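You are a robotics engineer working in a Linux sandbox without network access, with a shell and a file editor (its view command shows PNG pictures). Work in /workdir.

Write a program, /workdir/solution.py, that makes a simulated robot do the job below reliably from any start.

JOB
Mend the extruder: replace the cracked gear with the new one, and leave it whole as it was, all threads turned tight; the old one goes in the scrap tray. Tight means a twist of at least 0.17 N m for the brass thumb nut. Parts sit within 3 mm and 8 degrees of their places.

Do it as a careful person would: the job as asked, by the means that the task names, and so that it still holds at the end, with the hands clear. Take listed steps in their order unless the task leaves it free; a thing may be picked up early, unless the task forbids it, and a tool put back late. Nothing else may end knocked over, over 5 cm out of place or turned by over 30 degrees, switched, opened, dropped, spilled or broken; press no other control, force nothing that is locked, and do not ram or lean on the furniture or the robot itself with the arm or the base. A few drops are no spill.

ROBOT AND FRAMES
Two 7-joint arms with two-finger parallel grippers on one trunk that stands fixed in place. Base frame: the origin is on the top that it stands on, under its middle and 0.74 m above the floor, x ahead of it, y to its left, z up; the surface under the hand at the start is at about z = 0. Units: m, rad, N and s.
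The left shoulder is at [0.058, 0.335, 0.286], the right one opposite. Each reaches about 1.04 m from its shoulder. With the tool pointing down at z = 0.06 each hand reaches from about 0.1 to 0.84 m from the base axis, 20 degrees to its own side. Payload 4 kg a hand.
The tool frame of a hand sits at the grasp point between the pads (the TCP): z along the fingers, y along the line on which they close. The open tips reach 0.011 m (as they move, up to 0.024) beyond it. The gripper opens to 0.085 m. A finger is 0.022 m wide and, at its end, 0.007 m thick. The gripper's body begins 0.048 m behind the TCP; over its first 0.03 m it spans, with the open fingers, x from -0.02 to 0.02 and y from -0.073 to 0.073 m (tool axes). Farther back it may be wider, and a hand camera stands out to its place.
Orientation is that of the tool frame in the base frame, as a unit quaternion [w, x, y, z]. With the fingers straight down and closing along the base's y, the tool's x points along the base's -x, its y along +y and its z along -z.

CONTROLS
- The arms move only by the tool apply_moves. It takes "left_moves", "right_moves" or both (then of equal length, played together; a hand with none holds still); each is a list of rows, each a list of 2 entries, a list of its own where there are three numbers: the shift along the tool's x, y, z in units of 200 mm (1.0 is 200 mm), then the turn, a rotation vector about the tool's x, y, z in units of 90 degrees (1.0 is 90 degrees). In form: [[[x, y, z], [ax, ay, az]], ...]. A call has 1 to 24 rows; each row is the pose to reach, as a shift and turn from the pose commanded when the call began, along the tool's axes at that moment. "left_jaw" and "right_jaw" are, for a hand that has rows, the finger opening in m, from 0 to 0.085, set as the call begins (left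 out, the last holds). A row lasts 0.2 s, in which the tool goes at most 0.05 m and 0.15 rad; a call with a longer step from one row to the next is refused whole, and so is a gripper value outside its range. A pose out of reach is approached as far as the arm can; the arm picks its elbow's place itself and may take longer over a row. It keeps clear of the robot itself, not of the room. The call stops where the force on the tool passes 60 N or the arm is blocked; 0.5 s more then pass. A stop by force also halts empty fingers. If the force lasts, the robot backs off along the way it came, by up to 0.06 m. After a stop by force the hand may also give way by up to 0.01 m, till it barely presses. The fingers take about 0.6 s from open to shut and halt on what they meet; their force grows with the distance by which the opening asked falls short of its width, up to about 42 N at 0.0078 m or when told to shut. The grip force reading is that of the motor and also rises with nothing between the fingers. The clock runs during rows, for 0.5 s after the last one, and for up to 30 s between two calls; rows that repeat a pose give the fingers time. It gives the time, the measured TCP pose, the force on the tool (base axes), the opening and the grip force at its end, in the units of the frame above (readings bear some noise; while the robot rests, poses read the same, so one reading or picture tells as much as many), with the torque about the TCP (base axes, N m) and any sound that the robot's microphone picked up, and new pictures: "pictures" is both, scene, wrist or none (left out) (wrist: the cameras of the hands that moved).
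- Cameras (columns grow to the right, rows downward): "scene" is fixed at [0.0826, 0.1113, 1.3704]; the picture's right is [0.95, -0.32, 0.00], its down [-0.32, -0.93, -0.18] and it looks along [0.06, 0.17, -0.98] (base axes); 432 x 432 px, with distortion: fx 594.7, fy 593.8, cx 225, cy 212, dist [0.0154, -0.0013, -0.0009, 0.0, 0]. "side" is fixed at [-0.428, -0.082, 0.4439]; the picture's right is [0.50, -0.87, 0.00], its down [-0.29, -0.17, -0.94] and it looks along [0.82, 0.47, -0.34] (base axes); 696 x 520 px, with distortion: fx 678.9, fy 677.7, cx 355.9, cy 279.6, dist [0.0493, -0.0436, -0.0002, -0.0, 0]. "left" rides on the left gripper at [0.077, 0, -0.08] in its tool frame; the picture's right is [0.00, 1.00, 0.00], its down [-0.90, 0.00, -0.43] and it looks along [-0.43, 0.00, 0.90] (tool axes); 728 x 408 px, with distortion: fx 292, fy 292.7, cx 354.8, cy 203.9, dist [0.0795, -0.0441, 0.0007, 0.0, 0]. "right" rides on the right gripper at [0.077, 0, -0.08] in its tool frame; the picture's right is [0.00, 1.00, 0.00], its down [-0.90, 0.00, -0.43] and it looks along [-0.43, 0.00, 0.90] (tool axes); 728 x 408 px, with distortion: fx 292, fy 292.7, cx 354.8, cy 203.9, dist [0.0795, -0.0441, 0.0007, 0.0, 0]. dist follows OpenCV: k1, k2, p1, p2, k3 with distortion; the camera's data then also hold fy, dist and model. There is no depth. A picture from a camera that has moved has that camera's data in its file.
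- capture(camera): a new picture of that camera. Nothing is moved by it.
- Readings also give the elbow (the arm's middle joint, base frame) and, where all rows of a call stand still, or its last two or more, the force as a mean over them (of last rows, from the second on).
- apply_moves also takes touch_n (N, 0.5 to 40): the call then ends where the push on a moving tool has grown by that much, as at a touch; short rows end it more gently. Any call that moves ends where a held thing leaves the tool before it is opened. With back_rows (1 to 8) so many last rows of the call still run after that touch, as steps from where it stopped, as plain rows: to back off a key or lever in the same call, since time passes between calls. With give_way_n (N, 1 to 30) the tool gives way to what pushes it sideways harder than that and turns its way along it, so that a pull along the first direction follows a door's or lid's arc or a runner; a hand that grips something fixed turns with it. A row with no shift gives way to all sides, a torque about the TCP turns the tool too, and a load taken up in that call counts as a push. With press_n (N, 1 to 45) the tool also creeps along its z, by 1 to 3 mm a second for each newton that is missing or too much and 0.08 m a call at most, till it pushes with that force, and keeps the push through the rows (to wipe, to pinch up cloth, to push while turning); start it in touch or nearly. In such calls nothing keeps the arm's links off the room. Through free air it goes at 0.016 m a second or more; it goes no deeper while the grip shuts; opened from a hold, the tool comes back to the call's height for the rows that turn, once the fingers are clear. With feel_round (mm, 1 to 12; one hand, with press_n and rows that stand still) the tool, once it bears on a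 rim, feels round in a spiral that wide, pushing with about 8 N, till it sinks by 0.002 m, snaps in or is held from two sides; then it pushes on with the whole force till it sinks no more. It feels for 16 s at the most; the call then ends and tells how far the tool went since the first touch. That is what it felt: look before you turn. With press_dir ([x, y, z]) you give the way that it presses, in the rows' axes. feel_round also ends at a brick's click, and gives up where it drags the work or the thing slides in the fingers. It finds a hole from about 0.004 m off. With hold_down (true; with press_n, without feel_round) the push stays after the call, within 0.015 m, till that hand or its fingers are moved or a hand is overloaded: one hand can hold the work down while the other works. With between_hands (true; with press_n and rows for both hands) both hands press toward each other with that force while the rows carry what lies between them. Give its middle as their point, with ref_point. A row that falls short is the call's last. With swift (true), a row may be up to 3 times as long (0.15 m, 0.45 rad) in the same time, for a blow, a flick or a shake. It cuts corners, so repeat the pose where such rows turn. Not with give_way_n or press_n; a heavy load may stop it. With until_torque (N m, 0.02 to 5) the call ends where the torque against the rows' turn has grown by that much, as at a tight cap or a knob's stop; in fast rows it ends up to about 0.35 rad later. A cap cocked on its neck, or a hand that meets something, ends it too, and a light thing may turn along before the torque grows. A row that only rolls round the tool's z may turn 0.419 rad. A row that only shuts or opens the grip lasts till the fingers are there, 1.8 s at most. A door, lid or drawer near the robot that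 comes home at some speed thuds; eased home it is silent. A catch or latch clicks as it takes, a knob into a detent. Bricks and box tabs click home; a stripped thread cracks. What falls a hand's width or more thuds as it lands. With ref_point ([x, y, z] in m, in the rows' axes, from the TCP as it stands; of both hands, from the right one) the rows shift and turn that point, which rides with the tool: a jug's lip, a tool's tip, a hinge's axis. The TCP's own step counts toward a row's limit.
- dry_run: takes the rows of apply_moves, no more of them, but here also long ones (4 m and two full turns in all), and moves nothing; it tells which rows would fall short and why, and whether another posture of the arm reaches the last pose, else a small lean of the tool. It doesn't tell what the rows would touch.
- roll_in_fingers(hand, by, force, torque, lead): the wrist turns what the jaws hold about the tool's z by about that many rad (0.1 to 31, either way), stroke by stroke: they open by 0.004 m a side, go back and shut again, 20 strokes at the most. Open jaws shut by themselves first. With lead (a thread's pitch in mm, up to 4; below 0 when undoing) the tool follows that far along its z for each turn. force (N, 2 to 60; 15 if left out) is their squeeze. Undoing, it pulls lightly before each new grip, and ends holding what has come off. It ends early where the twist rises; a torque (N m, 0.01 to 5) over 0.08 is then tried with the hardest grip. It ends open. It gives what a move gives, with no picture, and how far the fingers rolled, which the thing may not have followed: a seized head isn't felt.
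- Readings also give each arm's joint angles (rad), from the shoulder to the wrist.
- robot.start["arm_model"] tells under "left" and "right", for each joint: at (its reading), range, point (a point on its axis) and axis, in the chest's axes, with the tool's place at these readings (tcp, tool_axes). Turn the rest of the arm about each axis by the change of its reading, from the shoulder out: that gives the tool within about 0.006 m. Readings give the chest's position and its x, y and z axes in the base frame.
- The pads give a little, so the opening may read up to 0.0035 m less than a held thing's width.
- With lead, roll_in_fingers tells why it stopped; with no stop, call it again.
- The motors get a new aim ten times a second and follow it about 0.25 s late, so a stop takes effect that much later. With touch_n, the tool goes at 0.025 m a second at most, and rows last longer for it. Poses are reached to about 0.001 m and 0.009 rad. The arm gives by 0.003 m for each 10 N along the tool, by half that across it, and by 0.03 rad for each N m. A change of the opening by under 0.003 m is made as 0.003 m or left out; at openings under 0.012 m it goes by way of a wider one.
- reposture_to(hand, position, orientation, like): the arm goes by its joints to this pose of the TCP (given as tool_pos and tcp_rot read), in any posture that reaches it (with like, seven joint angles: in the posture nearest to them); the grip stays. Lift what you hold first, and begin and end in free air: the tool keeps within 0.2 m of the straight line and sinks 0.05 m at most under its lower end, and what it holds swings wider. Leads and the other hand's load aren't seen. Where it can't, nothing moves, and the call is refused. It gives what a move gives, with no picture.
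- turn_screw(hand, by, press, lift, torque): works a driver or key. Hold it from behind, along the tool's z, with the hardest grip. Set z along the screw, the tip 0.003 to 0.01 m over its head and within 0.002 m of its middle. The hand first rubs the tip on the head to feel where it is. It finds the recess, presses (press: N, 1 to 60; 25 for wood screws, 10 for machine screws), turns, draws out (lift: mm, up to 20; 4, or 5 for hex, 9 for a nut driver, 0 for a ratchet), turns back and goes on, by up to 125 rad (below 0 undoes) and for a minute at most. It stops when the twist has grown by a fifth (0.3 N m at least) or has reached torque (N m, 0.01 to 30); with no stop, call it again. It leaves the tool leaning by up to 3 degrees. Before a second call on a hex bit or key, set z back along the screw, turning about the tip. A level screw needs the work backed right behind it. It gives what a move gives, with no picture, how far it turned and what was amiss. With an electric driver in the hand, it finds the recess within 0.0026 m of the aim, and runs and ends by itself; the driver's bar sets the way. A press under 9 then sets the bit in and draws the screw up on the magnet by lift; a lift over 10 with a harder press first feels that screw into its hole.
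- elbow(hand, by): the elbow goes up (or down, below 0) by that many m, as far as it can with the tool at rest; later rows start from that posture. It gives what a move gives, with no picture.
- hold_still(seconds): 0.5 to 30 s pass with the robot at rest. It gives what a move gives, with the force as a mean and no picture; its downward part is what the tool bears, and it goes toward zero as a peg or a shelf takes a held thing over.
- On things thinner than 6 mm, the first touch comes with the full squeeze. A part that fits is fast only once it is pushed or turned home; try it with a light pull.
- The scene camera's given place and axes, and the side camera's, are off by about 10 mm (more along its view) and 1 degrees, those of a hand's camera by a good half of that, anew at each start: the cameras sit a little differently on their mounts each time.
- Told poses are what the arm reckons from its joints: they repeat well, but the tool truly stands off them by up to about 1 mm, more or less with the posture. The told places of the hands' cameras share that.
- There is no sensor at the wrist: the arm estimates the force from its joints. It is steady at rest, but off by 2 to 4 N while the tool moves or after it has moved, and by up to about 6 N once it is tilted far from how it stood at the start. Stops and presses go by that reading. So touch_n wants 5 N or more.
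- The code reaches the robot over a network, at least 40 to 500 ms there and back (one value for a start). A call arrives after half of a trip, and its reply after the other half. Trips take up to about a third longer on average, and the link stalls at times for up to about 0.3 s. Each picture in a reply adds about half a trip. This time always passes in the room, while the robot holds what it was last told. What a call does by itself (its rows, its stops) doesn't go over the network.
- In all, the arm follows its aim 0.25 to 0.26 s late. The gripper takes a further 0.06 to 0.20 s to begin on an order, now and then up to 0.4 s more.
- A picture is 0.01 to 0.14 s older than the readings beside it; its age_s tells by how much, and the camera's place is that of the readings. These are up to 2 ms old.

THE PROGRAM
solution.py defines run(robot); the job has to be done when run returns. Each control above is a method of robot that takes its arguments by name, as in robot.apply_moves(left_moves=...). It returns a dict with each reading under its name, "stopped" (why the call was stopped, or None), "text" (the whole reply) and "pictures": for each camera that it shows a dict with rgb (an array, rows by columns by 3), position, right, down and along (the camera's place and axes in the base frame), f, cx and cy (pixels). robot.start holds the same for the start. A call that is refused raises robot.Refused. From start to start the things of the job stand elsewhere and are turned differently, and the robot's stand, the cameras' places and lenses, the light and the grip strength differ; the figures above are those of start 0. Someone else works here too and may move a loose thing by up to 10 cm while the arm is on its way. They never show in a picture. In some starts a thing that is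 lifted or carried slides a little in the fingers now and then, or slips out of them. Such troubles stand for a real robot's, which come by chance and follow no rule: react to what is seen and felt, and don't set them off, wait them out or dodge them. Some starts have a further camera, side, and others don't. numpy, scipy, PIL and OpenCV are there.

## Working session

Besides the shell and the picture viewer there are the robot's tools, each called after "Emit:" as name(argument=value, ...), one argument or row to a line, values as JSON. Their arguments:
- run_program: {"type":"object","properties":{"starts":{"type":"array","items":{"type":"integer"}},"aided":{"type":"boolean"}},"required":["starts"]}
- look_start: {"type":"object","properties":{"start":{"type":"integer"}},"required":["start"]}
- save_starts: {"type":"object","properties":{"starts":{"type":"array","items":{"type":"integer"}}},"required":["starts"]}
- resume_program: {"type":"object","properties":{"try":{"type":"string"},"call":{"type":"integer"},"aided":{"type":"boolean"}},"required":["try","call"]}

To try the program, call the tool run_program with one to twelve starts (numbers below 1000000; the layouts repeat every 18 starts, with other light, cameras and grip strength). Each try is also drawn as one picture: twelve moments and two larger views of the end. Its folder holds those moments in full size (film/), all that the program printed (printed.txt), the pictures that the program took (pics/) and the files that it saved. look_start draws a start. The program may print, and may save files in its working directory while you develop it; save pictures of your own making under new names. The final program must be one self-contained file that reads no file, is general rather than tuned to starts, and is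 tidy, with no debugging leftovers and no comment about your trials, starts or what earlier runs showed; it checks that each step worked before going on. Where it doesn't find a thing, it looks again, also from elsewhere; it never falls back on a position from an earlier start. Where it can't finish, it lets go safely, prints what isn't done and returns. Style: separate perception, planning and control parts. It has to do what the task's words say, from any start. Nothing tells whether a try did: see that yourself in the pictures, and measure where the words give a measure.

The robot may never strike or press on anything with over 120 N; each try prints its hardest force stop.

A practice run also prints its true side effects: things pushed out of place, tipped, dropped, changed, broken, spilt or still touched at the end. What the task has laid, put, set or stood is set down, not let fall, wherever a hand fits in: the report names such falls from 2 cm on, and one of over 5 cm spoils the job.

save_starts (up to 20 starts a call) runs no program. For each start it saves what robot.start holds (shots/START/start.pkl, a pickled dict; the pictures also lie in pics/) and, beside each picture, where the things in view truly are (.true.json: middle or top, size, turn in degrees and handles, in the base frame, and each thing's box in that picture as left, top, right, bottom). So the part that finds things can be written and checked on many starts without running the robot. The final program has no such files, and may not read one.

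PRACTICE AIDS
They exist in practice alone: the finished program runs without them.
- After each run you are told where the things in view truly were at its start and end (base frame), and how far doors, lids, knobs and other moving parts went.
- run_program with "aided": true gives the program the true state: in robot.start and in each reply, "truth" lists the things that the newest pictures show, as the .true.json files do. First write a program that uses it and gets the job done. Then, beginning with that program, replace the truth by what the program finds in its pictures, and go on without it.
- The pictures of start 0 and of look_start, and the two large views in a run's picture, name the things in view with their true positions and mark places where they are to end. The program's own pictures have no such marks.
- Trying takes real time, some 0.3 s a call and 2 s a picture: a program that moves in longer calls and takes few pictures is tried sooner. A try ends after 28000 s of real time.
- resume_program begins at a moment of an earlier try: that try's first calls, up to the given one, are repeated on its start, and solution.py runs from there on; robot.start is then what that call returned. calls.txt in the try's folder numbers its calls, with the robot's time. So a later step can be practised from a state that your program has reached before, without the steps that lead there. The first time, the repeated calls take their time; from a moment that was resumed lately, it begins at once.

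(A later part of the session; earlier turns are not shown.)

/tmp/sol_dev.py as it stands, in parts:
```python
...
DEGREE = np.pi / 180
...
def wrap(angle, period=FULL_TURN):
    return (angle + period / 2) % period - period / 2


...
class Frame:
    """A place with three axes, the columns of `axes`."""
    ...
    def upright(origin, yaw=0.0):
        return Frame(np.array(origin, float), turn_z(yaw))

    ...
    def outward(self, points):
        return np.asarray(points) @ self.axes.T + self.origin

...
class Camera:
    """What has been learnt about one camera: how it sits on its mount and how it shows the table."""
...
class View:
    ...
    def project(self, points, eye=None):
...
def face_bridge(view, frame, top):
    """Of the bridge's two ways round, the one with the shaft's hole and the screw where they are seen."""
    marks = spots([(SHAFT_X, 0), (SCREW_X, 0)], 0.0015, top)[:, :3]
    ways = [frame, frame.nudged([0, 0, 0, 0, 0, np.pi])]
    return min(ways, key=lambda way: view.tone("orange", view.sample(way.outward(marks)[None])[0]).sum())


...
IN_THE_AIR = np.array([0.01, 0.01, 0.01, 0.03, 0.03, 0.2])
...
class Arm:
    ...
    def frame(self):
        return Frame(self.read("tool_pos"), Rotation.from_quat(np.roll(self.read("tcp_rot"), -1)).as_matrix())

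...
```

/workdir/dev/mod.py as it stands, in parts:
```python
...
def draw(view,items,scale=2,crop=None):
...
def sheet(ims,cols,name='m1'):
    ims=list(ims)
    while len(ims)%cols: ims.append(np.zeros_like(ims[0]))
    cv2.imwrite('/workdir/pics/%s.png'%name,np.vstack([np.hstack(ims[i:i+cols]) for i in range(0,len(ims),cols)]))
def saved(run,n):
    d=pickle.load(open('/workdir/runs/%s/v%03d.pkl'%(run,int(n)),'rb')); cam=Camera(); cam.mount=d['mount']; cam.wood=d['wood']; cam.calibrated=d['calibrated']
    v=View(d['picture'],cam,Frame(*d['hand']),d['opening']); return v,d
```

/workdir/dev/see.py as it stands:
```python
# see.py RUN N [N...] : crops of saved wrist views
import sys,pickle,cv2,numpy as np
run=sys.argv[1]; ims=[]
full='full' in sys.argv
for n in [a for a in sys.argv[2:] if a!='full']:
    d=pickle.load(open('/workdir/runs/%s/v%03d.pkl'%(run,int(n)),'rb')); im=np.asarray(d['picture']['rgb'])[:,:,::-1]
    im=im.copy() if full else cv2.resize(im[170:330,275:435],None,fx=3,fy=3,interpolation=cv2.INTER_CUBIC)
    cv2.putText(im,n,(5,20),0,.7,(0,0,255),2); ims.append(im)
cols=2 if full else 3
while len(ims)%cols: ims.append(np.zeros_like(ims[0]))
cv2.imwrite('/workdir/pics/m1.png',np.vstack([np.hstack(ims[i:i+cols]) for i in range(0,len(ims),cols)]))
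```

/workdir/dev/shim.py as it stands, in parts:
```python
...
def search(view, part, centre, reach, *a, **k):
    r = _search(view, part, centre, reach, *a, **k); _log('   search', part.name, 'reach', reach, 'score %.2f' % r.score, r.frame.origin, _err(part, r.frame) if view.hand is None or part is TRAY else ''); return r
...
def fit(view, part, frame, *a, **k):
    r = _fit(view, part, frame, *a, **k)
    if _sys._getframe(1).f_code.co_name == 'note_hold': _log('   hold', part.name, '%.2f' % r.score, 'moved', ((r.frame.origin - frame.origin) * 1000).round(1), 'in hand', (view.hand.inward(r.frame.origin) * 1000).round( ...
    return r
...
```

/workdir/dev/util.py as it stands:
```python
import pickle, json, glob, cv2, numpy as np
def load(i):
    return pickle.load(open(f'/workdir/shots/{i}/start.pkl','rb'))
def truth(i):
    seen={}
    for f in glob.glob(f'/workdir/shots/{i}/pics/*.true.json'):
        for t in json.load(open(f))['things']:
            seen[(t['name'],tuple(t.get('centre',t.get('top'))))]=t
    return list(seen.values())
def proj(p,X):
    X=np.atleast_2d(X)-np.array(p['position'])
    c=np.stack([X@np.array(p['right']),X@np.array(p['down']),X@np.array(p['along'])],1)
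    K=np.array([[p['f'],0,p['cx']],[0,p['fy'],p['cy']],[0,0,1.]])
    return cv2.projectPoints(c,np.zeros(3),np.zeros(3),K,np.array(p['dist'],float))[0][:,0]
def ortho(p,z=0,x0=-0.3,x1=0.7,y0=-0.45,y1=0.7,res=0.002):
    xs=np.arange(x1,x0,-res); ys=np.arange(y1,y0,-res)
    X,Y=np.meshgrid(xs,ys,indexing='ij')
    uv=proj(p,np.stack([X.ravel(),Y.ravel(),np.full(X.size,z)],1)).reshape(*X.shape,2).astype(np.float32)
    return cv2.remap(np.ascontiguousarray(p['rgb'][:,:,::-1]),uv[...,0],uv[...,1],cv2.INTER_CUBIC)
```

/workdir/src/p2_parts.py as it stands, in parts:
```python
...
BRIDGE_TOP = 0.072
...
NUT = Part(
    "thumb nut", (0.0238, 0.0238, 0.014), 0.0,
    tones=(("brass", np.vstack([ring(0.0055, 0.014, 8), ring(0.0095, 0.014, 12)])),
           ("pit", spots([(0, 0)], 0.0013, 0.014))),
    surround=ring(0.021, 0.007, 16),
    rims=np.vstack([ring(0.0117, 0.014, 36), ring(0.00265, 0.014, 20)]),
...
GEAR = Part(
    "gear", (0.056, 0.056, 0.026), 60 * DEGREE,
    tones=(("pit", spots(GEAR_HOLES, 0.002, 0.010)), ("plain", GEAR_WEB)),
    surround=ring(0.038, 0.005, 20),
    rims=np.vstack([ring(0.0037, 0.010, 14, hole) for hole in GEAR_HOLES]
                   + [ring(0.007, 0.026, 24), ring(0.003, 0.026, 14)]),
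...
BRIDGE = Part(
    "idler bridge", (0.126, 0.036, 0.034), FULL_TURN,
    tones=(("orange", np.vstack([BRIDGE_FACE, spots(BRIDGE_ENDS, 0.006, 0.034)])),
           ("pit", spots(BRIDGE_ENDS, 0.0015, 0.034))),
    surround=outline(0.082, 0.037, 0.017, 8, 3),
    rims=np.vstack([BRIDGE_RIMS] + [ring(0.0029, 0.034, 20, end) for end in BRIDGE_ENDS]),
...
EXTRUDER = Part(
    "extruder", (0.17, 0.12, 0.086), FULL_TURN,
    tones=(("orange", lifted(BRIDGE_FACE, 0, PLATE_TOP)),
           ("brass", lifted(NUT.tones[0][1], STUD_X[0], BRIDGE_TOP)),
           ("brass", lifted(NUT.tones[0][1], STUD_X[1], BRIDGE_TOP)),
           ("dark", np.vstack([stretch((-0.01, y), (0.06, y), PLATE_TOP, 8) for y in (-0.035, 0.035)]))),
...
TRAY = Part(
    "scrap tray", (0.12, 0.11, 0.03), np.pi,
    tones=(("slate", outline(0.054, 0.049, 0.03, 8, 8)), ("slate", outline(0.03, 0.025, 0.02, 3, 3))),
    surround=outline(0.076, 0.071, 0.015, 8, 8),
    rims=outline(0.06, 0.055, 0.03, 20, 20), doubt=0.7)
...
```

Emit:
run_program(
  starts=[5,2],
  aided=true,
)

```text
start 5: the program ran to its end; ended at 638 s after 286 calls; force stops 0; side effects: none; picture: runs/017_start5/film.png
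truly, at the start (base frame, m): gear middle [0.259, 0.295, 0.013], turned 175.0 degrees; idler bridge middle [0.149, 0.212, 0.055], turned -140.0 degrees; brass thumb nut middle [0.192, 0.248, 0.078], turned -140.0 degrees; brass thumb nut middle [0.107, 0.175, 0.078], turned -140.0 degrees; cracked gear middle [0.143, 0.207, 0.052], turned -140.0 degrees; tray top [0.361, 0.421, 0.004], turned -105.0 degrees; leaflet middle [0.317, 0.098, 0.133], turned -135.0 degrees; scrap tray middle [0.361, 0.421, 0.015], turned -105.0 degrees
truly, at the end (base frame, m): gear middle [0.143, 0.207, 0.052], turned 180.0 degrees; idler bridge middle [0.149, 0.212, 0.055], turned -139.0 degrees; brass thumb nut middle [0.192, 0.248, 0.078], turned -133.0 degrees; brass thumb nut middle [0.107, 0.175, 0.078], turned -13.0 degrees; cracked gear middle [0.359, 0.419, 0.017], turned -91.0 degrees; tray top [0.361, 0.421, 0.004], turned -105.0 degrees; leaflet middle [0.317, 0.098, 0.133], turned -135.0 degrees
.9, -0.8, 0.1] q7 -2.12  
#266 t603.0 r unwind<tighten<put_nut_on n5 {'right_jaw': 0.035} p[0.1912 0.2488 0.099 ] y-41.0 l0.1 o0.0348 g0 F[0.0, -1.3, 1.4] q7 -1.74  
#267 t604.3 r set_jaw<tighten<put_nut_on n1 {'right_jaw': 0.0} p[0.1908 0.2493 0.099 ] y-41.2 l0.1 o0.0237 g43 F[0.9, 1.7, 1.0] q7 -1.74  
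#268 capture right look<flute<tighten
   flute -5.3 q 0.66 true -118.0 z 0.079 err 0.2
#269 t607.7 r tighten<put_nut_on n7 {'until_torque': 0.55} p[0.1915 0.2489 0.099 ] y-74.8 l0.2 o0.0244 g42 F[3.5, 0.4, 0.9] q7 -2.27  
#270 capture right look<flute<tighten
   flute 3.9 q 0.59 true -132.0 z 0.078 err 0.9
#271 t612.8 r unwind<put_nut_on n12 {'right_jaw': 0.035} p[0.1908 0.2488 0.0993] y120.7 l-0.1 o0.0352 g0 F[0.9, -0.6, 0.3] q7 0.22  
#272 t616.7 r wind<put_nut_on n12 {'right_jaw': 0.022} p[0.1916 0.2484 0.0978] y-74.6 l-0.5 o0.0244 g19 F[2.6, -3.2, -0.3] q7 -2.16  
#273 t618.7 r unwind<tighten<put_nut_on n5 {'right_jaw': 0.035} p[0.191  0.249  0.0998] y-40.7 l-0.1 o0.0352 g0 F[-0.8, -3.0, -0.1] q7 -1.80  
#274 t620.0 r set_jaw<tighten<put_nut_on n1 {'right_jaw': 0.0} p[0.1909 0.2494 0.1003] y-40.7 l-0.2 o0.0244 g43 F[-0.1, -0.7, -0.1] q7 -1.80  
#275 capture right look<flute<tighten
   flute 3.4 q 0.58 true -132.0 z 0.078 err 0.4
#276 t623.0 r tighten<put_nut_on n7 {'until_torque': 0.55} p[0.1916 0.2489 0.0997] y-74.5 l-0.1 o0.0244 g43 F[-1.0, -0.6, 3.2] q7 -2.32  
#277 capture right look<flute<tighten
   flute 3.5 q 0.66 true -133.0 z 0.078 err 1.5
#278 t625.4 r unwind<tighten<put_nut_on n5 {'right_jaw': 0.035} p[0.1915 0.2493 0.0995] y-41.2 l-0.1 o0.0352 g0 F[0.4, -1.5, 1.2] q7 -2.00  
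#279 t626.2 r set_jaw<tighten<put_nut_on n1 {'right_jaw': 0.0} p[0.1914 0.249  0.0994] y-41.2 l-0.1 o0.0244 g42 F[0.0, -1.8, 1.5] q7 -2.00  
#280 capture right look<flute<tighten
   flute 2.6 q 0.61 true -133.0 z 0.078 err 0.6
#281 t629.6 r tighten<put_nut_on n7 {'until_torque': 0.55} p[0.1916 0.249  0.0993] y-74.3 l0.1 o0.0244 g43 F[0.8, 0.4, 1.4] q7 -2.49  
#282 capture right look<flute<tighten
   flute 2.6 q 0.68 true -133.0 z 0.078 err 0.6
#283 t632.3 r unwind<put_nut_on n8 {'right_jaw': 0.035} p[0.1919 0.2487 0.0995] y23.4 l-0.1 o0.0352 g0 F[0.6, -0.5, -0.1] q7 -1.45  
#284 t634.1 r go<put_nut_on n2  p[0.1925 0.2486 0.1688] y23.1 l0.3 o0.0352 g0 F[-0.5, -1.0, 1.8] q7 -1.39  
Done: tightening the first nut.
#286 t637.6 r go<retire<stand_down n12  p[0.37   0.0672 0.3482] y23.2 l-0.2 o0.0352 g0 F[-0.5, -0.1, 1.8] q7 -0.94  
real 800 s, cpu 16 s, calls 286, pictures 39

start 2: the program ran to its end; ended at 966 s after 466 calls; force stops 0; side effects: none; picture: runs/017_start2/film.png
truly, at the start (base frame, m): gear middle [0.217, -0.046, 0.013], turned 86.0 degrees; idler bridge middle [0.108, 0.161, 0.055], turned 93.0 degrees; brass thumb nut middle [0.111, 0.105, 0.078], turned 93.0 degrees; brass thumb nut middle [0.106, 0.217, 0.078], turned 93.0 degrees; cracked gear middle [0.108, 0.169, 0.052], turned 93.0 degrees; tray top [0.107, -0.182, 0.004], turned -160.0 degrees
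truly, at the end (base frame, m): gear middle [0.107, 0.17, 0.052], turned 79.0 degrees; idler bridge middle [0.108, 0.162, 0.055], turned 93.0 degrees; brass thumb nut middle [0.111, 0.105, 0.079], turned 55.0 degrees; brass thumb nut middle [0.106, 0.217, 0.079], turned -168.0 degrees; cracked gear middle [0.105, -0.182, 0.017], turned 128.0 degrees; tray top [0.107, -0.182, 0.004], turned -160.0 degrees; orange t-shirt middle [0.008, 0.687, 0.002], its own corners (two of the hem, then the upper outer ends) [[0.232, 0.864, 0.002], [0.247, 0.531, 0.002], [-0.095, 0.43, 0.003], [-0.118, 0.934, 0.003]], the middle of its top edge [-0.194, 0.678, 0.002], 100% lying open; folded orange t-shirt middle [0.043, 1.107, 0.031], turned 94.0 degrees; folded orange t-shirt middle [0.044, 1.104, 0.01], turned 91.0 degrees
 o0.0240 g19 F[1.7, -3.4, 1.4] q7 -1.21  
#446 t933.6 r unwind<tighten<put_nut_on n8 {'right_jaw': 0.035} p[0.1153 0.1112 0.1015] y48.8 l20.0 o0.0352 g0 F[0.3, -1.4, 1.0] q7 -0.84  
#447 t934.9 r set_jaw<tighten<put_nut_on n1 {'right_jaw': 0.0} p[0.1156 0.1111 0.1018] y48.8 l20.0 o0.0240 g35 F[0.4, -3.2, 2.8] q7 -0.85  
#448 capture right look<flute<tighten
   flute 8.2 q 0.78 true 56.0 z 0.079 err -2.8
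#449 t937.4 r tighten<put_nut_on n7 {'until_torque': 0.55} p[0.1177 0.1074 0.1013] y15.3 l19.9 o0.0240 g35 F[0.3, -2.8, 0.9] q7 -1.22  
#450 capture right look<flute<tighten
   flute -8.1 q 0.42 true 56.0 z 0.079 err 3.4
#451 t941.5 r unwind<put_nut_on n16 {'right_jaw': 0.035} p[0.1072 0.1116 0.1015] y119.6 l20.2 o0.0347 g0 F[0.4, 0.2, 1.6] q7 -0.07  
#452 t945.3 r wind<put_nut_on n16 {'right_jaw': 0.022} p[0.1178 0.1071 0.1014] y15.1 l19.6 o0.0240 g19 F[1.3, -4.8, 1.5] q7 -1.22  
#453 t947.7 r unwind<tighten<put_nut_on n8 {'right_jaw': 0.035} p[0.1153 0.1111 0.1015] y48.9 l19.9 o0.0352 g0 F[1.4, -1.6, 1.5] q7 -0.86  
#454 t949.0 r set_jaw<tighten<put_nut_on n1 {'right_jaw': 0.0} p[0.1155 0.1108 0.1025] y48.8 l19.9 o0.0240 g35 F[1.8, -2.8, 2.1] q7 -0.86  
#455 capture right look<flute<tighten
   flute 8.7 q 0.77 true 56.0 z 0.079 err -2.3
#456 t951.9 r tighten<put_nut_on n7 {'until_torque': 0.55} p[0.1179 0.107  0.102 ] y15.4 l19.9 o0.0240 g34 F[0.6, -4.4, 1.8] q7 -1.22  
#457 capture right look<flute<tighten
   flute 6.2 q 0.48 true 55.0 z 0.079 err -3.8
#458 t954.6 r unwind<tighten<put_nut_on n8 {'right_jaw': 0.035} p[0.1148 0.1111 0.1021] y49.2 l19.8 o0.0347 g0 F[-1.4, -1.8, 1.0] q7 -0.85  
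#459 t955.9 r set_jaw<tighten<put_nut_on n1 {'right_jaw': 0.0} p[0.1155 0.1108 0.1026] y49.1 l19.9 o0.0240 g35 F[1.4, -3.8, 1.5] q7 -0.85  
#460 capture right look<flute<tighten
   flute 7.7 q 0.78 true 55.0 z 0.079 err -2.3
#461 t958.4 r tighten<put_nut_on n7 {'until_torque': 0.55} p[0.1178 0.1073 0.102 ] y15.1 l19.9 o0.0240 g34 F[0.1, -3.5, 1.1] q7 -1.22  
#462 capture right look<flute<tighten
   flute 4.7 q 0.62 true 55.0 z 0.079 err -5.3
#463 t961.4 r unwind<put_nut_on n10 {'right_jaw': 0.035} p[0.1136 0.1123 0.102 ] y67.3 l20.1 o0.0347 g0 F[0.1, -1.8, 1.7] q7 -0.65  
#464 t962.4 r go<put_nut_on n2  p[0.1132 0.1119 0.1717] y67.2 l20.0 o0.0347 g0 F[0.6, -1.0, 0.3] q7 -0.63  
Done: tightening the first nut.
#466 t966.0 r go<retire<stand_down n9  p[0.3741 0.0257 0.3733] y67.3 l0.3 o0.0347 g0 F[-0.4, 0.3, -0.1] q7 -0.01  
real 1184 s, cpu 23 s, calls 466, pictures 64
```

```bash
cd /workdir; cat > dev/lg.py <<'EOF'
# lg.py RUN [from_call [to_call]] : compact log; 'q' as last arg = only notable lines
import sys,re
args=[a for a in sys.argv[1:] if a!='q']; quiet='q' in sys.argv
run=args[0]; lo=int(args[1]) if len(args)>1 else 0; hi=int(args[2]) if len(args)>2 else 1e9
n=0; winds=0; out=[]
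for l in open('/workdir/runs/%s/printed.txt'%run):
    l=l.rstrip(); m=re.match(r'#(\d+)',l)
    if m: n=int(m.group(1))
    if not lo<=n<=hi: continue
    if len(args)==1 and m and 'STOP' not in l and re.search(r' (un)?wind<',l): winds+=' wind<' in l; continue
    if 'capture' in l or l.startswith('Done'): continue
    l=re.sub(r"\{'(left|right)_jaw': ([\d.]+)\}",r'j\2',l); l=re.sub(r' +',' ',l); l=l.replace("{'touch_n': 6} ",'').replace('(true tilt 0)','')
    if quiet:
        if m and not re.search(r'dry|press|feel|mesh|STOP(?! row \d+( \(left hand\))?: touch)|sound|heard',l): continue
        if re.match(r' search (?!scrap)',l) and 'reach 0.7' not in l: continue
        l=re.sub(r'\[[-\d. ]*\] (?=ERR|$)','',l)
        if not m and not l.startswith('==='): l='(%d)'%n+l
    if winds and (not quiet or l.startswith('===')): print('   ... %d winds'%winds); winds=0
    print(l[:200])
EOF
python dev/lg.py 017_start5 q; python dev/lg.py 017_start2 q
```

```text
=== step 0 begins after call 0
(3) search extruder reach 0.7 score 0.94 ERR [ 1.1 -1.7 0. ] yaw 179.5 
(9) locate extruder 0.70 ERR [7. 7.1 0.6] yaw 0.5 
(13) locate extruder 0.72 ERR [8. 3.7 0.3] yaw 0.4 
(16) locate extruder 0.64 ERR [7.7 3.3 0.1] yaw 0.3 
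(19) locate extruder 0.65 ERR [ 4.3 -6.3 -0.1] yaw 0.7 
(22) locate extruder 0.77 ERR [ 0.7 -7.5 0.8] yaw 0.8 
(25) locate extruder 0.60 ERR [-7.2 -2.3 1.2] yaw 0.3 
(25) calibrate 5 [-2.2 -6.3 -3.3 2. -8.9 -3.2] [0.1489 0.2125 0. ] -139.44256606025368 ERR [-0.1 0.5 -0. ] yaw 0.6 
(25) search new gear reach 0.7 score 1.00 ERR [ 0.5 -0.6 0. ] yaw -0.0 
(25) search scrap tray reach 0.7 score 1.00 ERR [ 1.6 -3.9 0. ] yaw 0.8 
=== step 1 begins after call 25
(27) stroke lean 0 from -75 to 121
(59) hold thumb nut 0.65 moved [ 0.7 -1. 0. ] in hand ERR [-0. -0.2 -1. ] yaw 0.0 
   ... 13 winds
=== step 2 begins after call 69
(71) stroke lean 0 from -3 to 193
(101) hold thumb nut 0.72 moved [-0.3 -0.5 0. ] in hand ERR [-1. -0.3 0.7] yaw 0.0 (true tilt 1)
   ... 12 winds
=== step 3 begins after call 110
(113) locate idler bridge NONE
(117) hold idler bridge 0.41 moved [-0.4 -0.1 0. ] in hand ERR [-0.2 0.1 0. ] yaw 0.7 
=== step 4 begins after call 124
(127) locate cracked gear 0.78 ERR [-0.2 0.6 -0. ] yaw 0.6 
(131) hold cracked gear 0.53 moved [-0.1 0.3 0. ] in hand ERR [-0.1 1.4 -0. ] yaw -0.3 
(135) search scrap tray reach 0.13 score 0.84 ERR [-2.5 0.3 0. ] yaw -2.8 
(144) search scrap tray reach 0.13 score 0.55 ERR [-2.5 -5.4 -0. ] yaw -90.0 
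=== step 5 begins after call 144
(147) locate new gear 0.84 ERR [-0.5 1. 0. ] yaw -0.4 
(151) hold new gear 0.56 moved [-0.3 0.3 0. ] in hand ERR [-0.5 0.5 0. ] yaw 0.7 
(155) in hand new gear 0.55 change [-0.2 -0.1 -0.2] tilt 0.5 ERR [-0.9 0.5 0. ] yaw 0.2 
#159 t336.8 r press<mesh<put_on n5 {'press_n': 5} p[0.1427 0.2066 0.0867] y69.0 l-1.1 o0.0137 g43 F[-0.1, -3.7, 5.2] q7 -0.31
#160 t338.4 r press<mesh<put_on n5 {'press_n': 5} p[0.1426 0.2067 0.0787] y72.2 l-0.8 o0.0133 g42 F[1.0, -0.6, 1.3] q7 -0.27
=== step 6 begins after call 162
(165) locate idler bridge 0.71 ERR [-0.8 1.3 -0. ] yaw -0.3 
(169) hold idler bridge 0.47 moved [-0. 0.3 0. ] in hand ERR [-0.5 1.5 -0. ] yaw -0.2 
(173) in hand idler bridge 0.93 change [ 0.8 0.1 -0.6] tilt 0.3 ERR [-0.1 0.8 -0.2] yaw -0.4 
=== step 7 begins after call 178
(181) locate thumb nut 0.73 ERR [-1.1 1.3 -0. ] yaw 0.0 
(185) hold thumb nut 0.76 moved [-0.3 -0.2 0. ] in hand ERR [-0.5 1.1 0. ] yaw -0.0 
#187 dry travel<put_on<put_nut_on | right hand would fall short: row 7 (row 7: the arm would meet the other arm; short by 0.023 m and 0.0 rad; another posture of the arm reaches the last pose)
(190) in hand thumb nut 0.78 change [ 0.2 -0.6 0.1] tilt 0.1 ERR [-0.6 0.9 -0.2] yaw -0.0 
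(218) flute -10.5 q 0.58 true 11.0 z 0.079 err 1.0
(220) flute 9.8 q 0.67 true -13.0 z 0.079 err 0.3
(223) flute 10.1 q 0.63 true -13.0 z 0.079 err 0.6
(225) flute 9.7 q 0.72 true -13.0 z 0.079 err 0.2
   ... 11 winds
=== step 8 begins after call 227
(230) locate thumb nut 0.70 ERR [-0.7 1.2 0. ] yaw 0.0 
(234) hold thumb nut 0.75 moved [-0.4 -0.1 0. ] in hand ERR [-0.9 1.1 -0. ] yaw 0.0 
(238) in hand thumb nut 0.72 change [ 0. -0.2 0.1] tilt 0.2 ERR [-0.6 1.3 0.4] yaw 0.0 
(268) flute -5.3 q 0.66 true -118.0 z 0.079 err 0.2
(270) flute 3.9 q 0.59 true -132.0 z 0.078 err 0.9
(275) flute 3.4 q 0.58 true -132.0 z 0.078 err 0.4
(277) flute 3.5 q 0.66 true -133.0 z 0.078 err 1.5
(280) flute 2.6 q 0.61 true -133.0 z 0.078 err 0.6
(282) flute 2.6 q 0.68 true -133.0 z 0.078 err 0.6
(286)real 800 s, cpu 16 s, calls 286, pictures 39
=== step 0 begins after call 0
(3) search extruder reach 0.7 score 0.65 ERR [-20.4 -16.2 0. ] yaw -1.9 
(9) locate extruder 0.50 ERR [-0.2 1.6 -6.8] yaw -0.4 
(13) locate extruder 0.49 ERR [ 1.4 5.4 -10. ] yaw -0.2 
(16) locate extruder NONE
(19) locate extruder 0.52 ERR [ 5.1 -0.5 -13.7] yaw -0.2 
(22) locate extruder 0.50 ERR [ 1.3 -3.6 -9.8] yaw -0.7 
(25) locate extruder NONE
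(25) calibrate 3 [ -2.4 0.4 -12.7 -12.6 -7.4 4.8] [0.1084 0.1619 0. ] 92.31108609092124 ERR [0.4 0.9 0. ] yaw -0.7 
(25) search new gear reach 0.7 score 0.78 ERR [ 0.5 -4.4 0. ] yaw -1.0 
(25) search scrap tray reach 0.7 score 1.00 ERR [-3.7 -6.6 0. ] yaw -7.1 
=== step 1 begins after call 25
(27) stroke lean 20 from 15 to 119
(75) hold thumb nut 0.51 moved [-0.5 2.3 0. ] in hand ERR [-0.4 2. -0.6] yaw 0.0 
   ... 21 winds
=== step 2 begins after call 84
(86) stroke lean 0 from -95 to 1
(138) hold thumb nut 0.70 moved [ 2.2 -0.6 0. ] in hand ERR [ 2.3 -0.2 0.4] yaw -0.0 (true tilt 1)
   ... 23 winds
=== step 3 begins after call 148
(151) locate idler bridge NONE
(155) hold idler bridge 0.42 moved [ 0.2 -0.2 0. ] in hand ERR [-0.1 0.8 -0. ] yaw -1.0 
=== step 4 begins after call 163
(166) locate cracked gear 0.60 ERR [-0.3 -0.1 0. ] yaw -0.6 
(170) hold cracked gear 0.40 moved [ 0.7 -0.6 0. ] in hand ERR [1.7 0.4 0. ] yaw 0.3 
(175) search scrap tray reach 0.13 score 0.66 ERR [-1.5 0.2 0. ] yaw -6.2 
(185) search scrap tray reach 0.13 score 0.84 ERR [-0.9 2.9 -0. ] yaw -2.8 
=== step 5 begins after call 185
(188) locate new gear 0.80 ERR [ 0.2 0.3 -0. ] yaw 0.1 
(192) hold new gear 0.41 moved [1. 0.1 0. ] in hand ERR [1.1 0.5 0. ] yaw 0.4 (true tilt 1)
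(196) in hand new gear 0.54 change [-0.3 -0.2 -0.3] tilt 0.5 ERR [ 1.6 0.8 -0.8] yaw 0.2 
=== step 6 begins after call 200
(203) locate idler bridge 0.54 ERR [-0. -0.5 0. ] yaw 0.3 
(207) hold idler bridge 0.32 moved [-0.1 0.2 0. ] in hand ERR [ 0.2 -1.1 0. ] yaw -0.1 
(212) in hand idler bridge 0.69 change [-0.5 -0.8 -3.4] tilt 0.1 ERR [ 0.4 0.3 -2.8] yaw -0.1 
(221) locate idler bridge 0.51 ERR [-0.1 0.9 0. ] yaw 0.4 
(225) hold idler bridge 0.32 moved [ 0.1 -0.1 0. ] in hand ERR [-0.5 1. 0. ] yaw -0.3 
(229) in hand idler bridge 0.64 change [-0.7 -0.8 -3.4] tilt 0.1 ERR [ 0.3 0.4 -3. ] yaw 0.1 
(239) locate idler bridge 0.48 ERR [-0.2 -0.8 0. ] yaw -0.1 
(243) hold idler bridge 0.27 moved [-0.3 0. 0. ] in hand ERR [ 0.7 -0.7 0. ] yaw -0.5 
(248) in hand idler bridge 0.75 change [-1.5 -0.6 -3.2] tilt 0.1 ERR [ 0.3 0.3 -3.7] yaw 0.2 
(258) locate idler bridge 0.49 ERR [ 0.5 -0.4 0. ] yaw 0.0 
(262) hold idler bridge 0.31 moved [-0.4 -0.1 0. ] in hand ERR [-0.1 -0.6 -0. ] yaw -0.5 
(267) in hand idler bridge 0.85 change [-0.5 -0.3 -3.3] tilt 0.1 ERR [ 0.1 -0.3 -3.6] yaw 0.2 
=== step 7 begins after call 272
(275) locate thumb nut 0.84 ERR [-1.1 0.6 0. ] yaw -0.0 
(279) hold thumb nut 0.57 moved [-1.1 0.9 0. ] in hand ERR [-2.1 1.8 0. ] yaw 0.0 
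(284) in hand thumb nut 0.65 change [-0. 0.2 -0.1] tilt 0.5 ERR [ 1. -2.6 0.6] yaw -0.0 
#288 t550.0 r press<feel_down<put_on n2 {'press_n': 8, 'feel_round': 3} p[0.106 0.2163 0.1046] y-46.9 l0.8 o0.0243 g35 F[-0.4, -1.9, 0.8] q7 -2.46 STOP row 2: it sank and bears again, or is held from 
(332) flute 2.2 q 0.12 true 32.0 z 0.079 err -7.3
(334) flute -5.3 q 0.58 true -2.0 z 0.079 err -3.3
(339) flute 3.0 q 0.43 true -99.0 z 0.079 err -10.5
(341) flute 1.5 q 0.76 true -133.0 z 0.079 err -0.5
(344) flute -9.0 q 0.58 true -134.0 z 0.079 err -10.0
(346) flute -10.0 q 0.28 true -168.0 z 0.079 err 0.5
   ... 21 winds
=== step 8 begins after call 348
(351) locate thumb nut 0.64 ERR [ 0.4 -0.3 0. ] yaw -0.0 
(355) hold thumb nut 0.57 moved [ 1.6 -1.6 0. ] in hand ERR [ 2.5 -2.1 0. ] yaw -0.0 (true tilt 1)
(359) in hand thumb nut 0.68 change [ 0. -0.1 -0.1] tilt 0.4 ERR [1.7 2.8 0.4] yaw -0.0 (true tilt 1)
#363 t700.9 r press<feel_down<put_on n2 {'press_n': 8, 'feel_round': 3} p[0.1138 0.1123 0.1063] y67.5 l20.6 o0.0240 g35 F[0.6, 0.0, 3.4] q7 -0.56 STOP row 2: it sank and bears again, or is held from t
(403) flute 8.9 q 0.77 true -12.0 z 0.079 err -1.6
(405) flute -2.0 q 0.72 true -45.0 z 0.079 err -2.0
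(410) flute 5.7 q 0.78 true -150.0 z 0.079 err -1.8
(412) flute -5.5 q 0.61 true 177.0 z 0.079 err -2.5
(417) flute 4.8 q 0.76 true 75.0 z 0.079 err -2.7
(419) flute 6.7 q 0.33 true 63.0 z 0.079 err 11.2
(422) flute -6.7 q 0.78 true 63.0 z 0.079 err -2.2
(424) flute 10.5 q 0.77 true 57.0 z 0.079 err -1.5
(429) flute -3.9 q 0.25 true 57.0 z 0.079 err 6.6
(431) flute 2.2 q 0.30 true 57.0 z 0.079 err -9.8
(436) flute 10.1 q 0.77 true 57.0 z 0.079 err -1.9
(438) flute 10.0 q 0.66 true 57.0 z 0.079 err -2.0
(441) flute 9.9 q 0.77 true 57.0 z 0.079 err -2.1
(443) flute 5.3 q 0.31 true 56.0 z 0.079 err -5.7
(448) flute 8.2 q 0.78 true 56.0 z 0.079 err -2.8
(450) flute -8.1 q 0.42 true 56.0 z 0.079 err 3.4
(455) flute 8.7 q 0.77 true 56.0 z 0.079 err -2.3
(457) flute 6.2 q 0.48 true 55.0 z 0.079 err -3.8
(460) flute 7.7 q 0.78 true 55.0 z 0.079 err -2.3
(462) flute 4.7 q 0.62 true 55.0 z 0.079 err -5.3
(466)real 1184 s, cpu 23 s, calls 466, pictures 64
```

View /workdir/runs/017_start2/film.png

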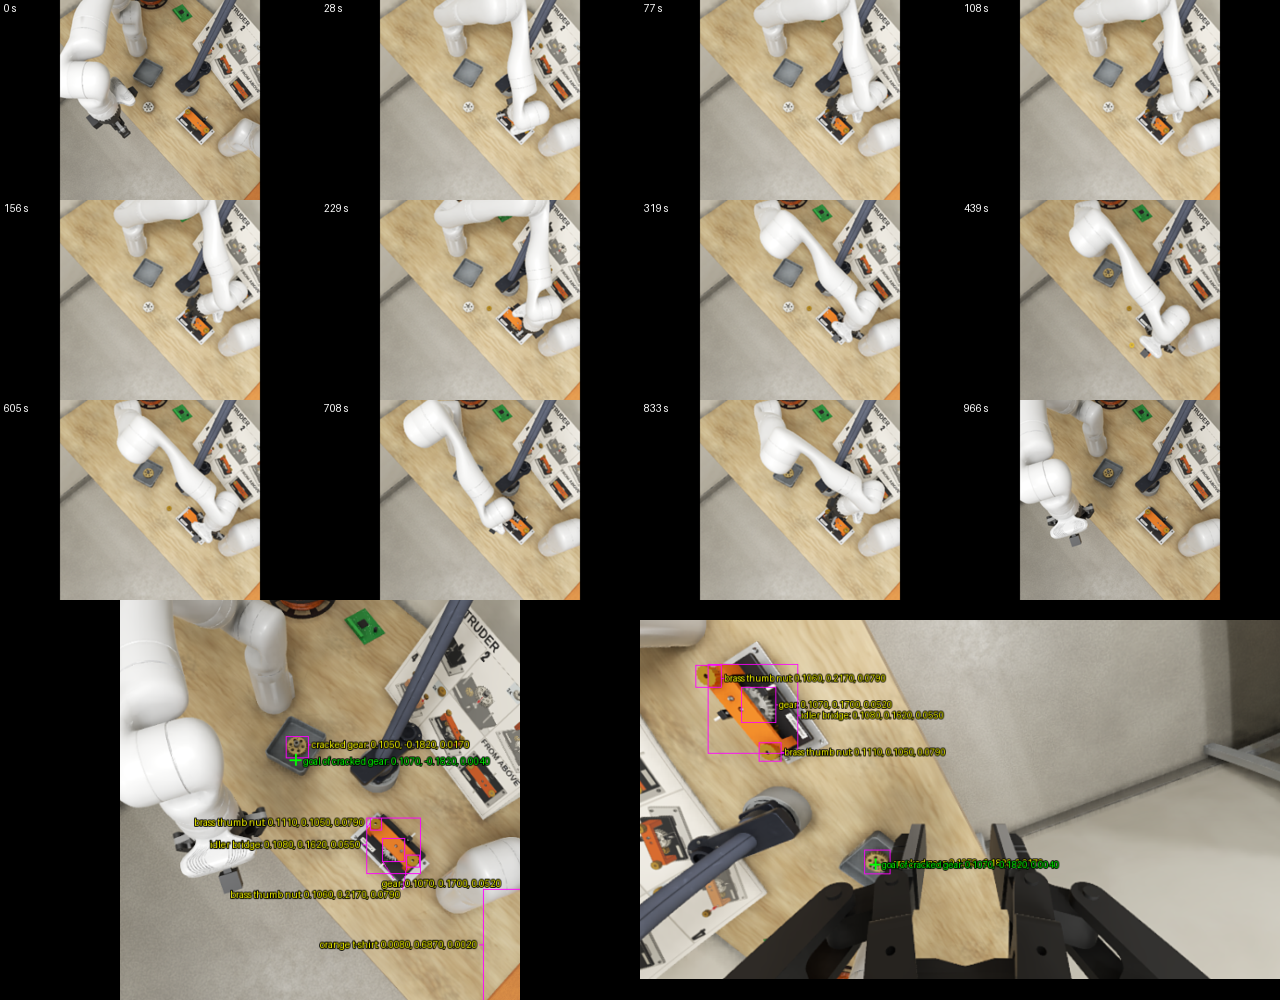

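```bash
cd /workdir && cat > dev/ov.py <<'EOF'
# ov.py RUN part N... : overlay of true pose (blue) with the saved mount
from mod import *
run,name=sys.argv[1:3]; part=dict(nut=NUT,gear=GEAR,bridge=BRIDGE,ex=EXTRUDER,tray=TRAY)[name]; key=dict(nut='nut',gear='gear',bridge='bridge',ex='bridge',tray='scrap')[name]
ims=[]
for n in sys.argv[3:]:
    v,d=saved(run,n); t=min([t for t in d['truth'] if key in t['name']],key=lambda t:np.linalg.norm(v.hand.origin-t['centre']))
    f=Frame.upright(np.array(t['centre'])-[0,0,0.055 if name=='ex' else part.size[2]/2],t['yaw']*DEGREE)
    if name in('ex','tray'): im=draw(v,[(part,f)],1)
    else: im=draw(v,[(part,f)],3,(275,170,435,330) if name!='bridge' else (275,100,435,330))
    cv2.putText(im,n,(5,20),0,.7,(0,0,255),2); ims.append(im)
sheet(ims,2 if name in('ex','tray') else 3)
EOF
python dev/ov.py 017_start2 nut 332 339 341 344 346 284; cp pics/m1.png pics/m2.png; python dev/see.py 017_start2 9 13 16 19 22 25 full
```

```text
(no output)
```

View /workdir/pics/m2.png

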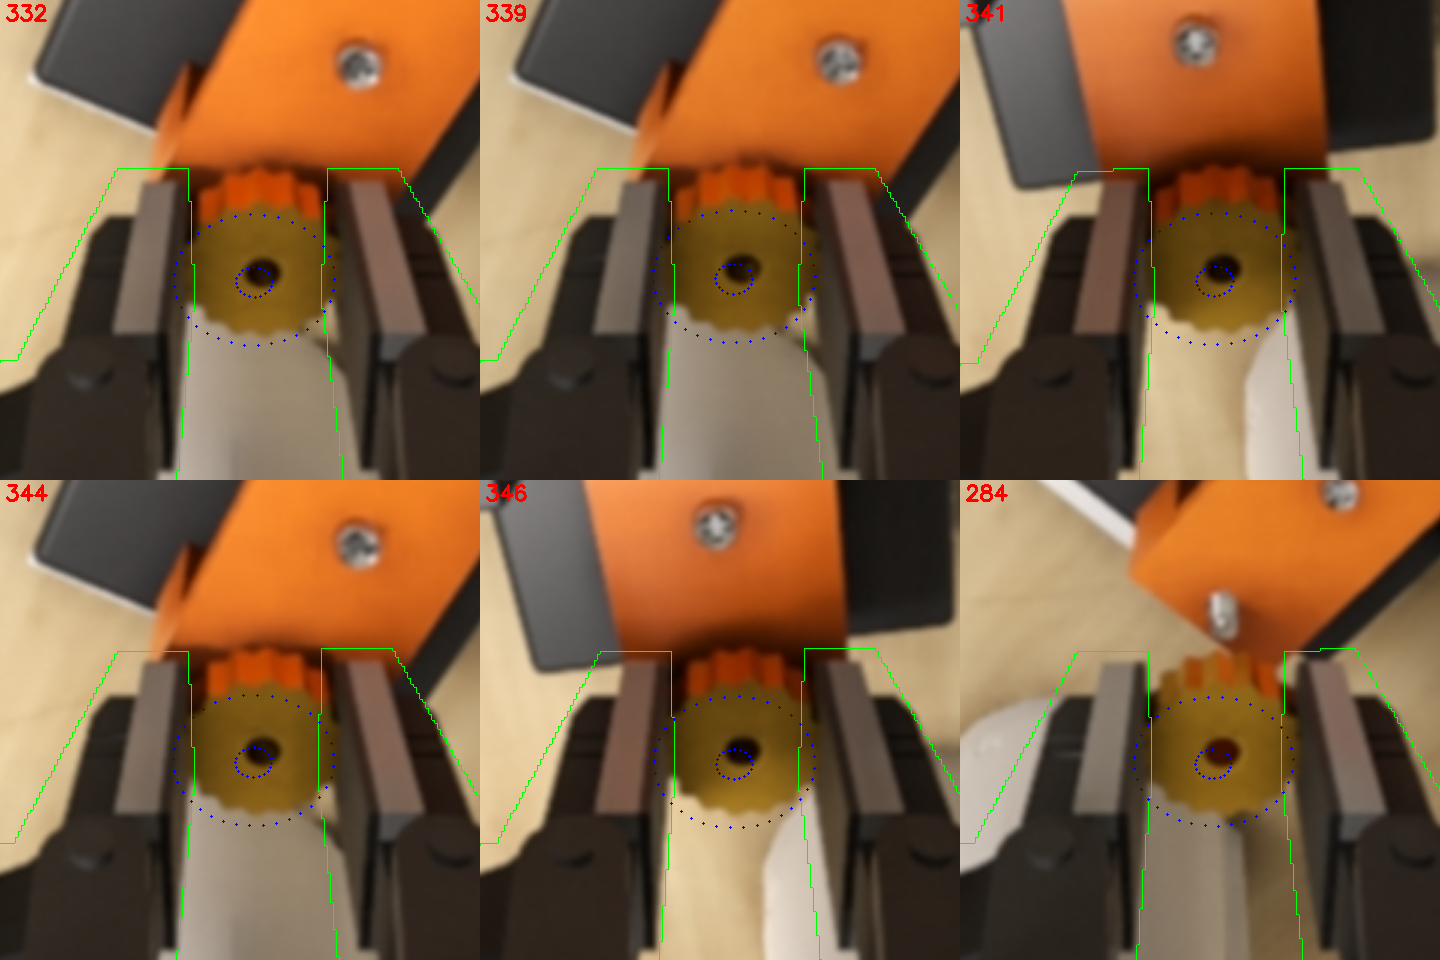

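View /workdir/pics/m1.png

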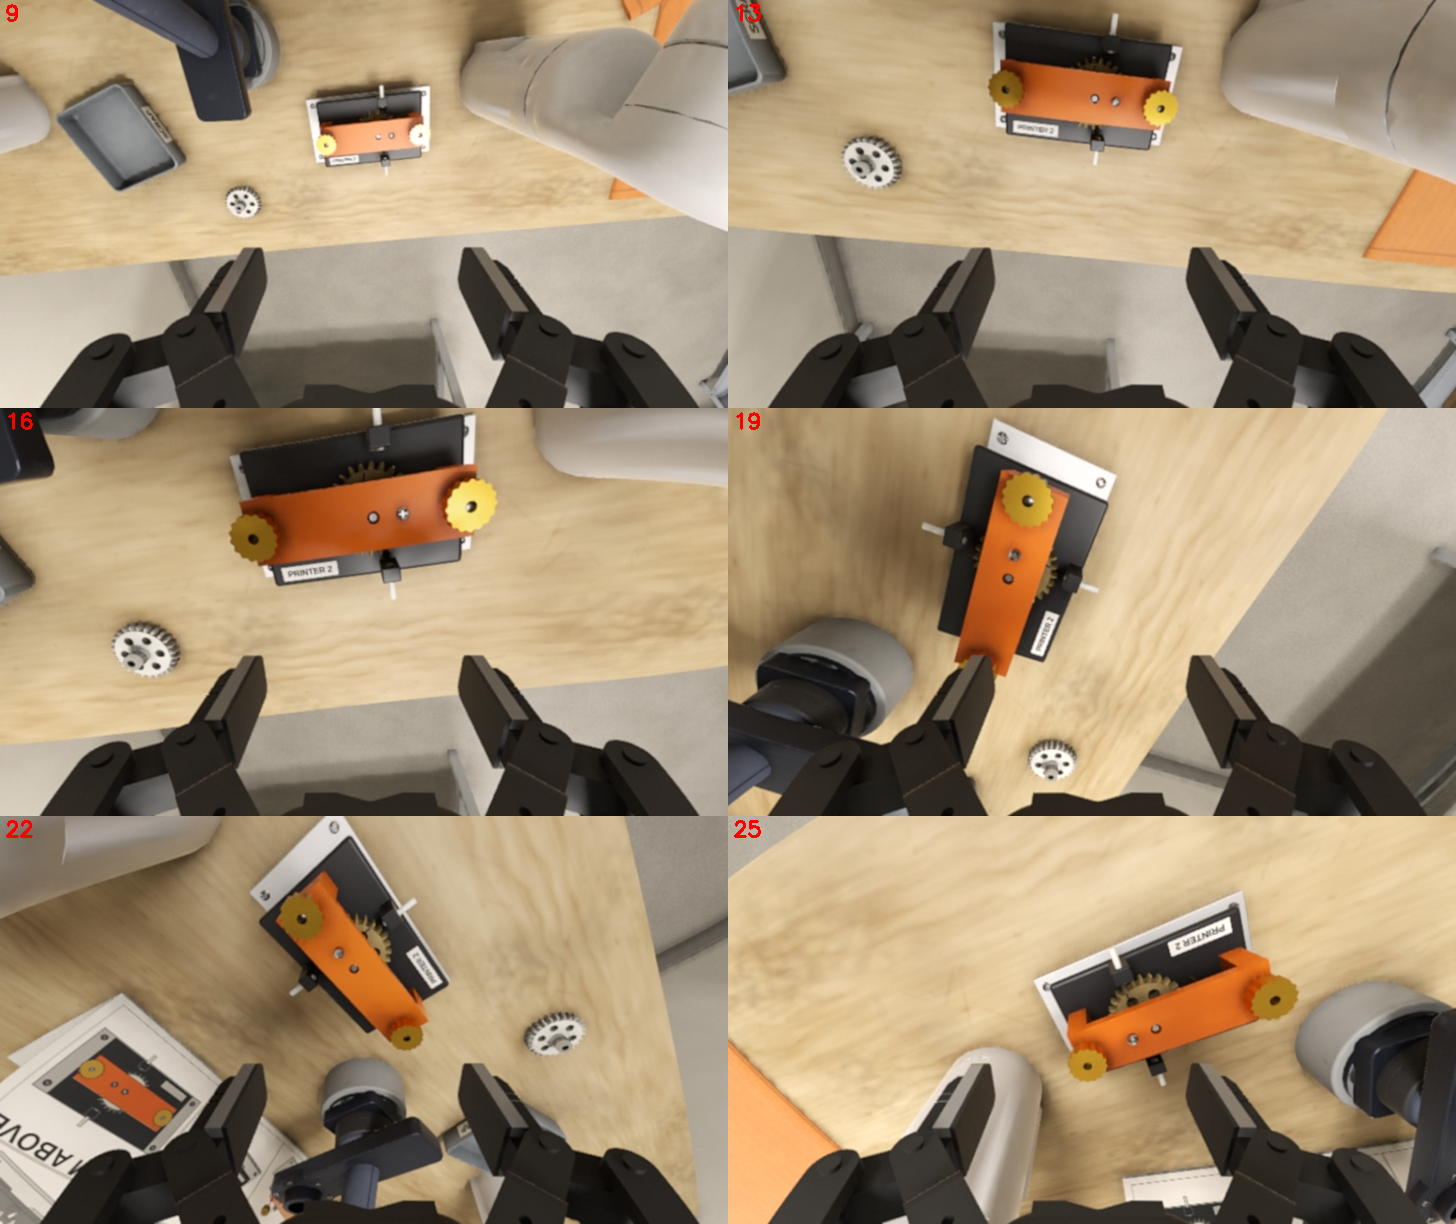

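```bash
cd /workdir && cat > dev/t10.py <<'EOF'
from mod import *
from scipy.optimize import least_squares
np.set_printoptions(precision=2,suppress=True,linewidth=200)
run=sys.argv[1]; ns=[int(a) for a in sys.argv[2:]]
V=[saved(run,n) for n in ns]; cam=Camera(); cam.wood=V[0][1]['wood']
t=[t for t in V[0][1]['truth'] if 'bridge' in t['name']][0]; F=Frame.upright([*t['centre'][:2],0],t['yaw']*DEGREE)
views=[v for v,d in V]
for v in views: v.camera=cam
print(V[0][1]['picture'].keys(), views[0].focus, views[0].middle, views[0].distortion)
ims=[]
for v in views:
    r=search(v,EXTRUDER,F.origin,0.035); fr=face_bridge(v,r.frame,BRIDGE_TOP); f=fit(v,EXTRUDER,fr,IN_THE_AIR,(10,6,3,2))
    print('%.2f %.2f'%(r.score,f.score),(r.frame.origin-F.origin)*1000,wrap(fr.yaw-F.yaw)/DEGREE,(f.frame.origin-F.origin)*1000,'tilt',f.frame.tilt/DEGREE)
    u=v.project(F.outward([0,0,.07])).astype(int); x0=int(np.clip(u[0]-150,0,728-300)); y0=int(np.clip(u[1]-100,0,408-200))
    ims.append(draw(v,[(EXTRUDER,f.frame)],2.4,(x0,y0,x0+300,y0+200))[:478,:718])
sheet(ims,2)
EOF
python dev/t10.py 017_start2 9 13 16 19 22 25
```

```text
dict_keys(['position', 'right', 'down', 'along', 'f', 'cx', 'cy', 'fy', 'dist', 'model', 'age_s', 'rgb']) [292.  292.7] [354.8 203.9] [ 0.08 -0.04  0.    0.    0.  ]
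0.44 0.51 [-2.08  2.08  0.  ] -0.18083718880662197 [  0.95   2.82 -12.12] tilt 0.129817084422542
0.35 0.61 [1.04 4.16 0.  ] -1.8997105741990805 [  1.69   3.9  -14.83] tilt 0.39575686169241026
0.26 0.36 [ 0.   -2.08  0.  ] -1.8997105741990805 [ 2.06  0.05 -8.23] tilt 0.7396648715179236
0.22 0.54 [2.77 1.39 0.  ] -5.337457344984048 [  4.9   -0.51 -13.26] tilt 0.5600934184322456
0.28 0.51 [ 4.16 -2.08  0.  ] -0.18083718880662197 [  0.41  -4.23 -12.26] tilt 1.3319207992224629
0.29 0.29 [5.2 0.  0. ] 1.5380361965858365 [ 4.05 -1.39 -4.62] tilt 0.2897183225056269
```

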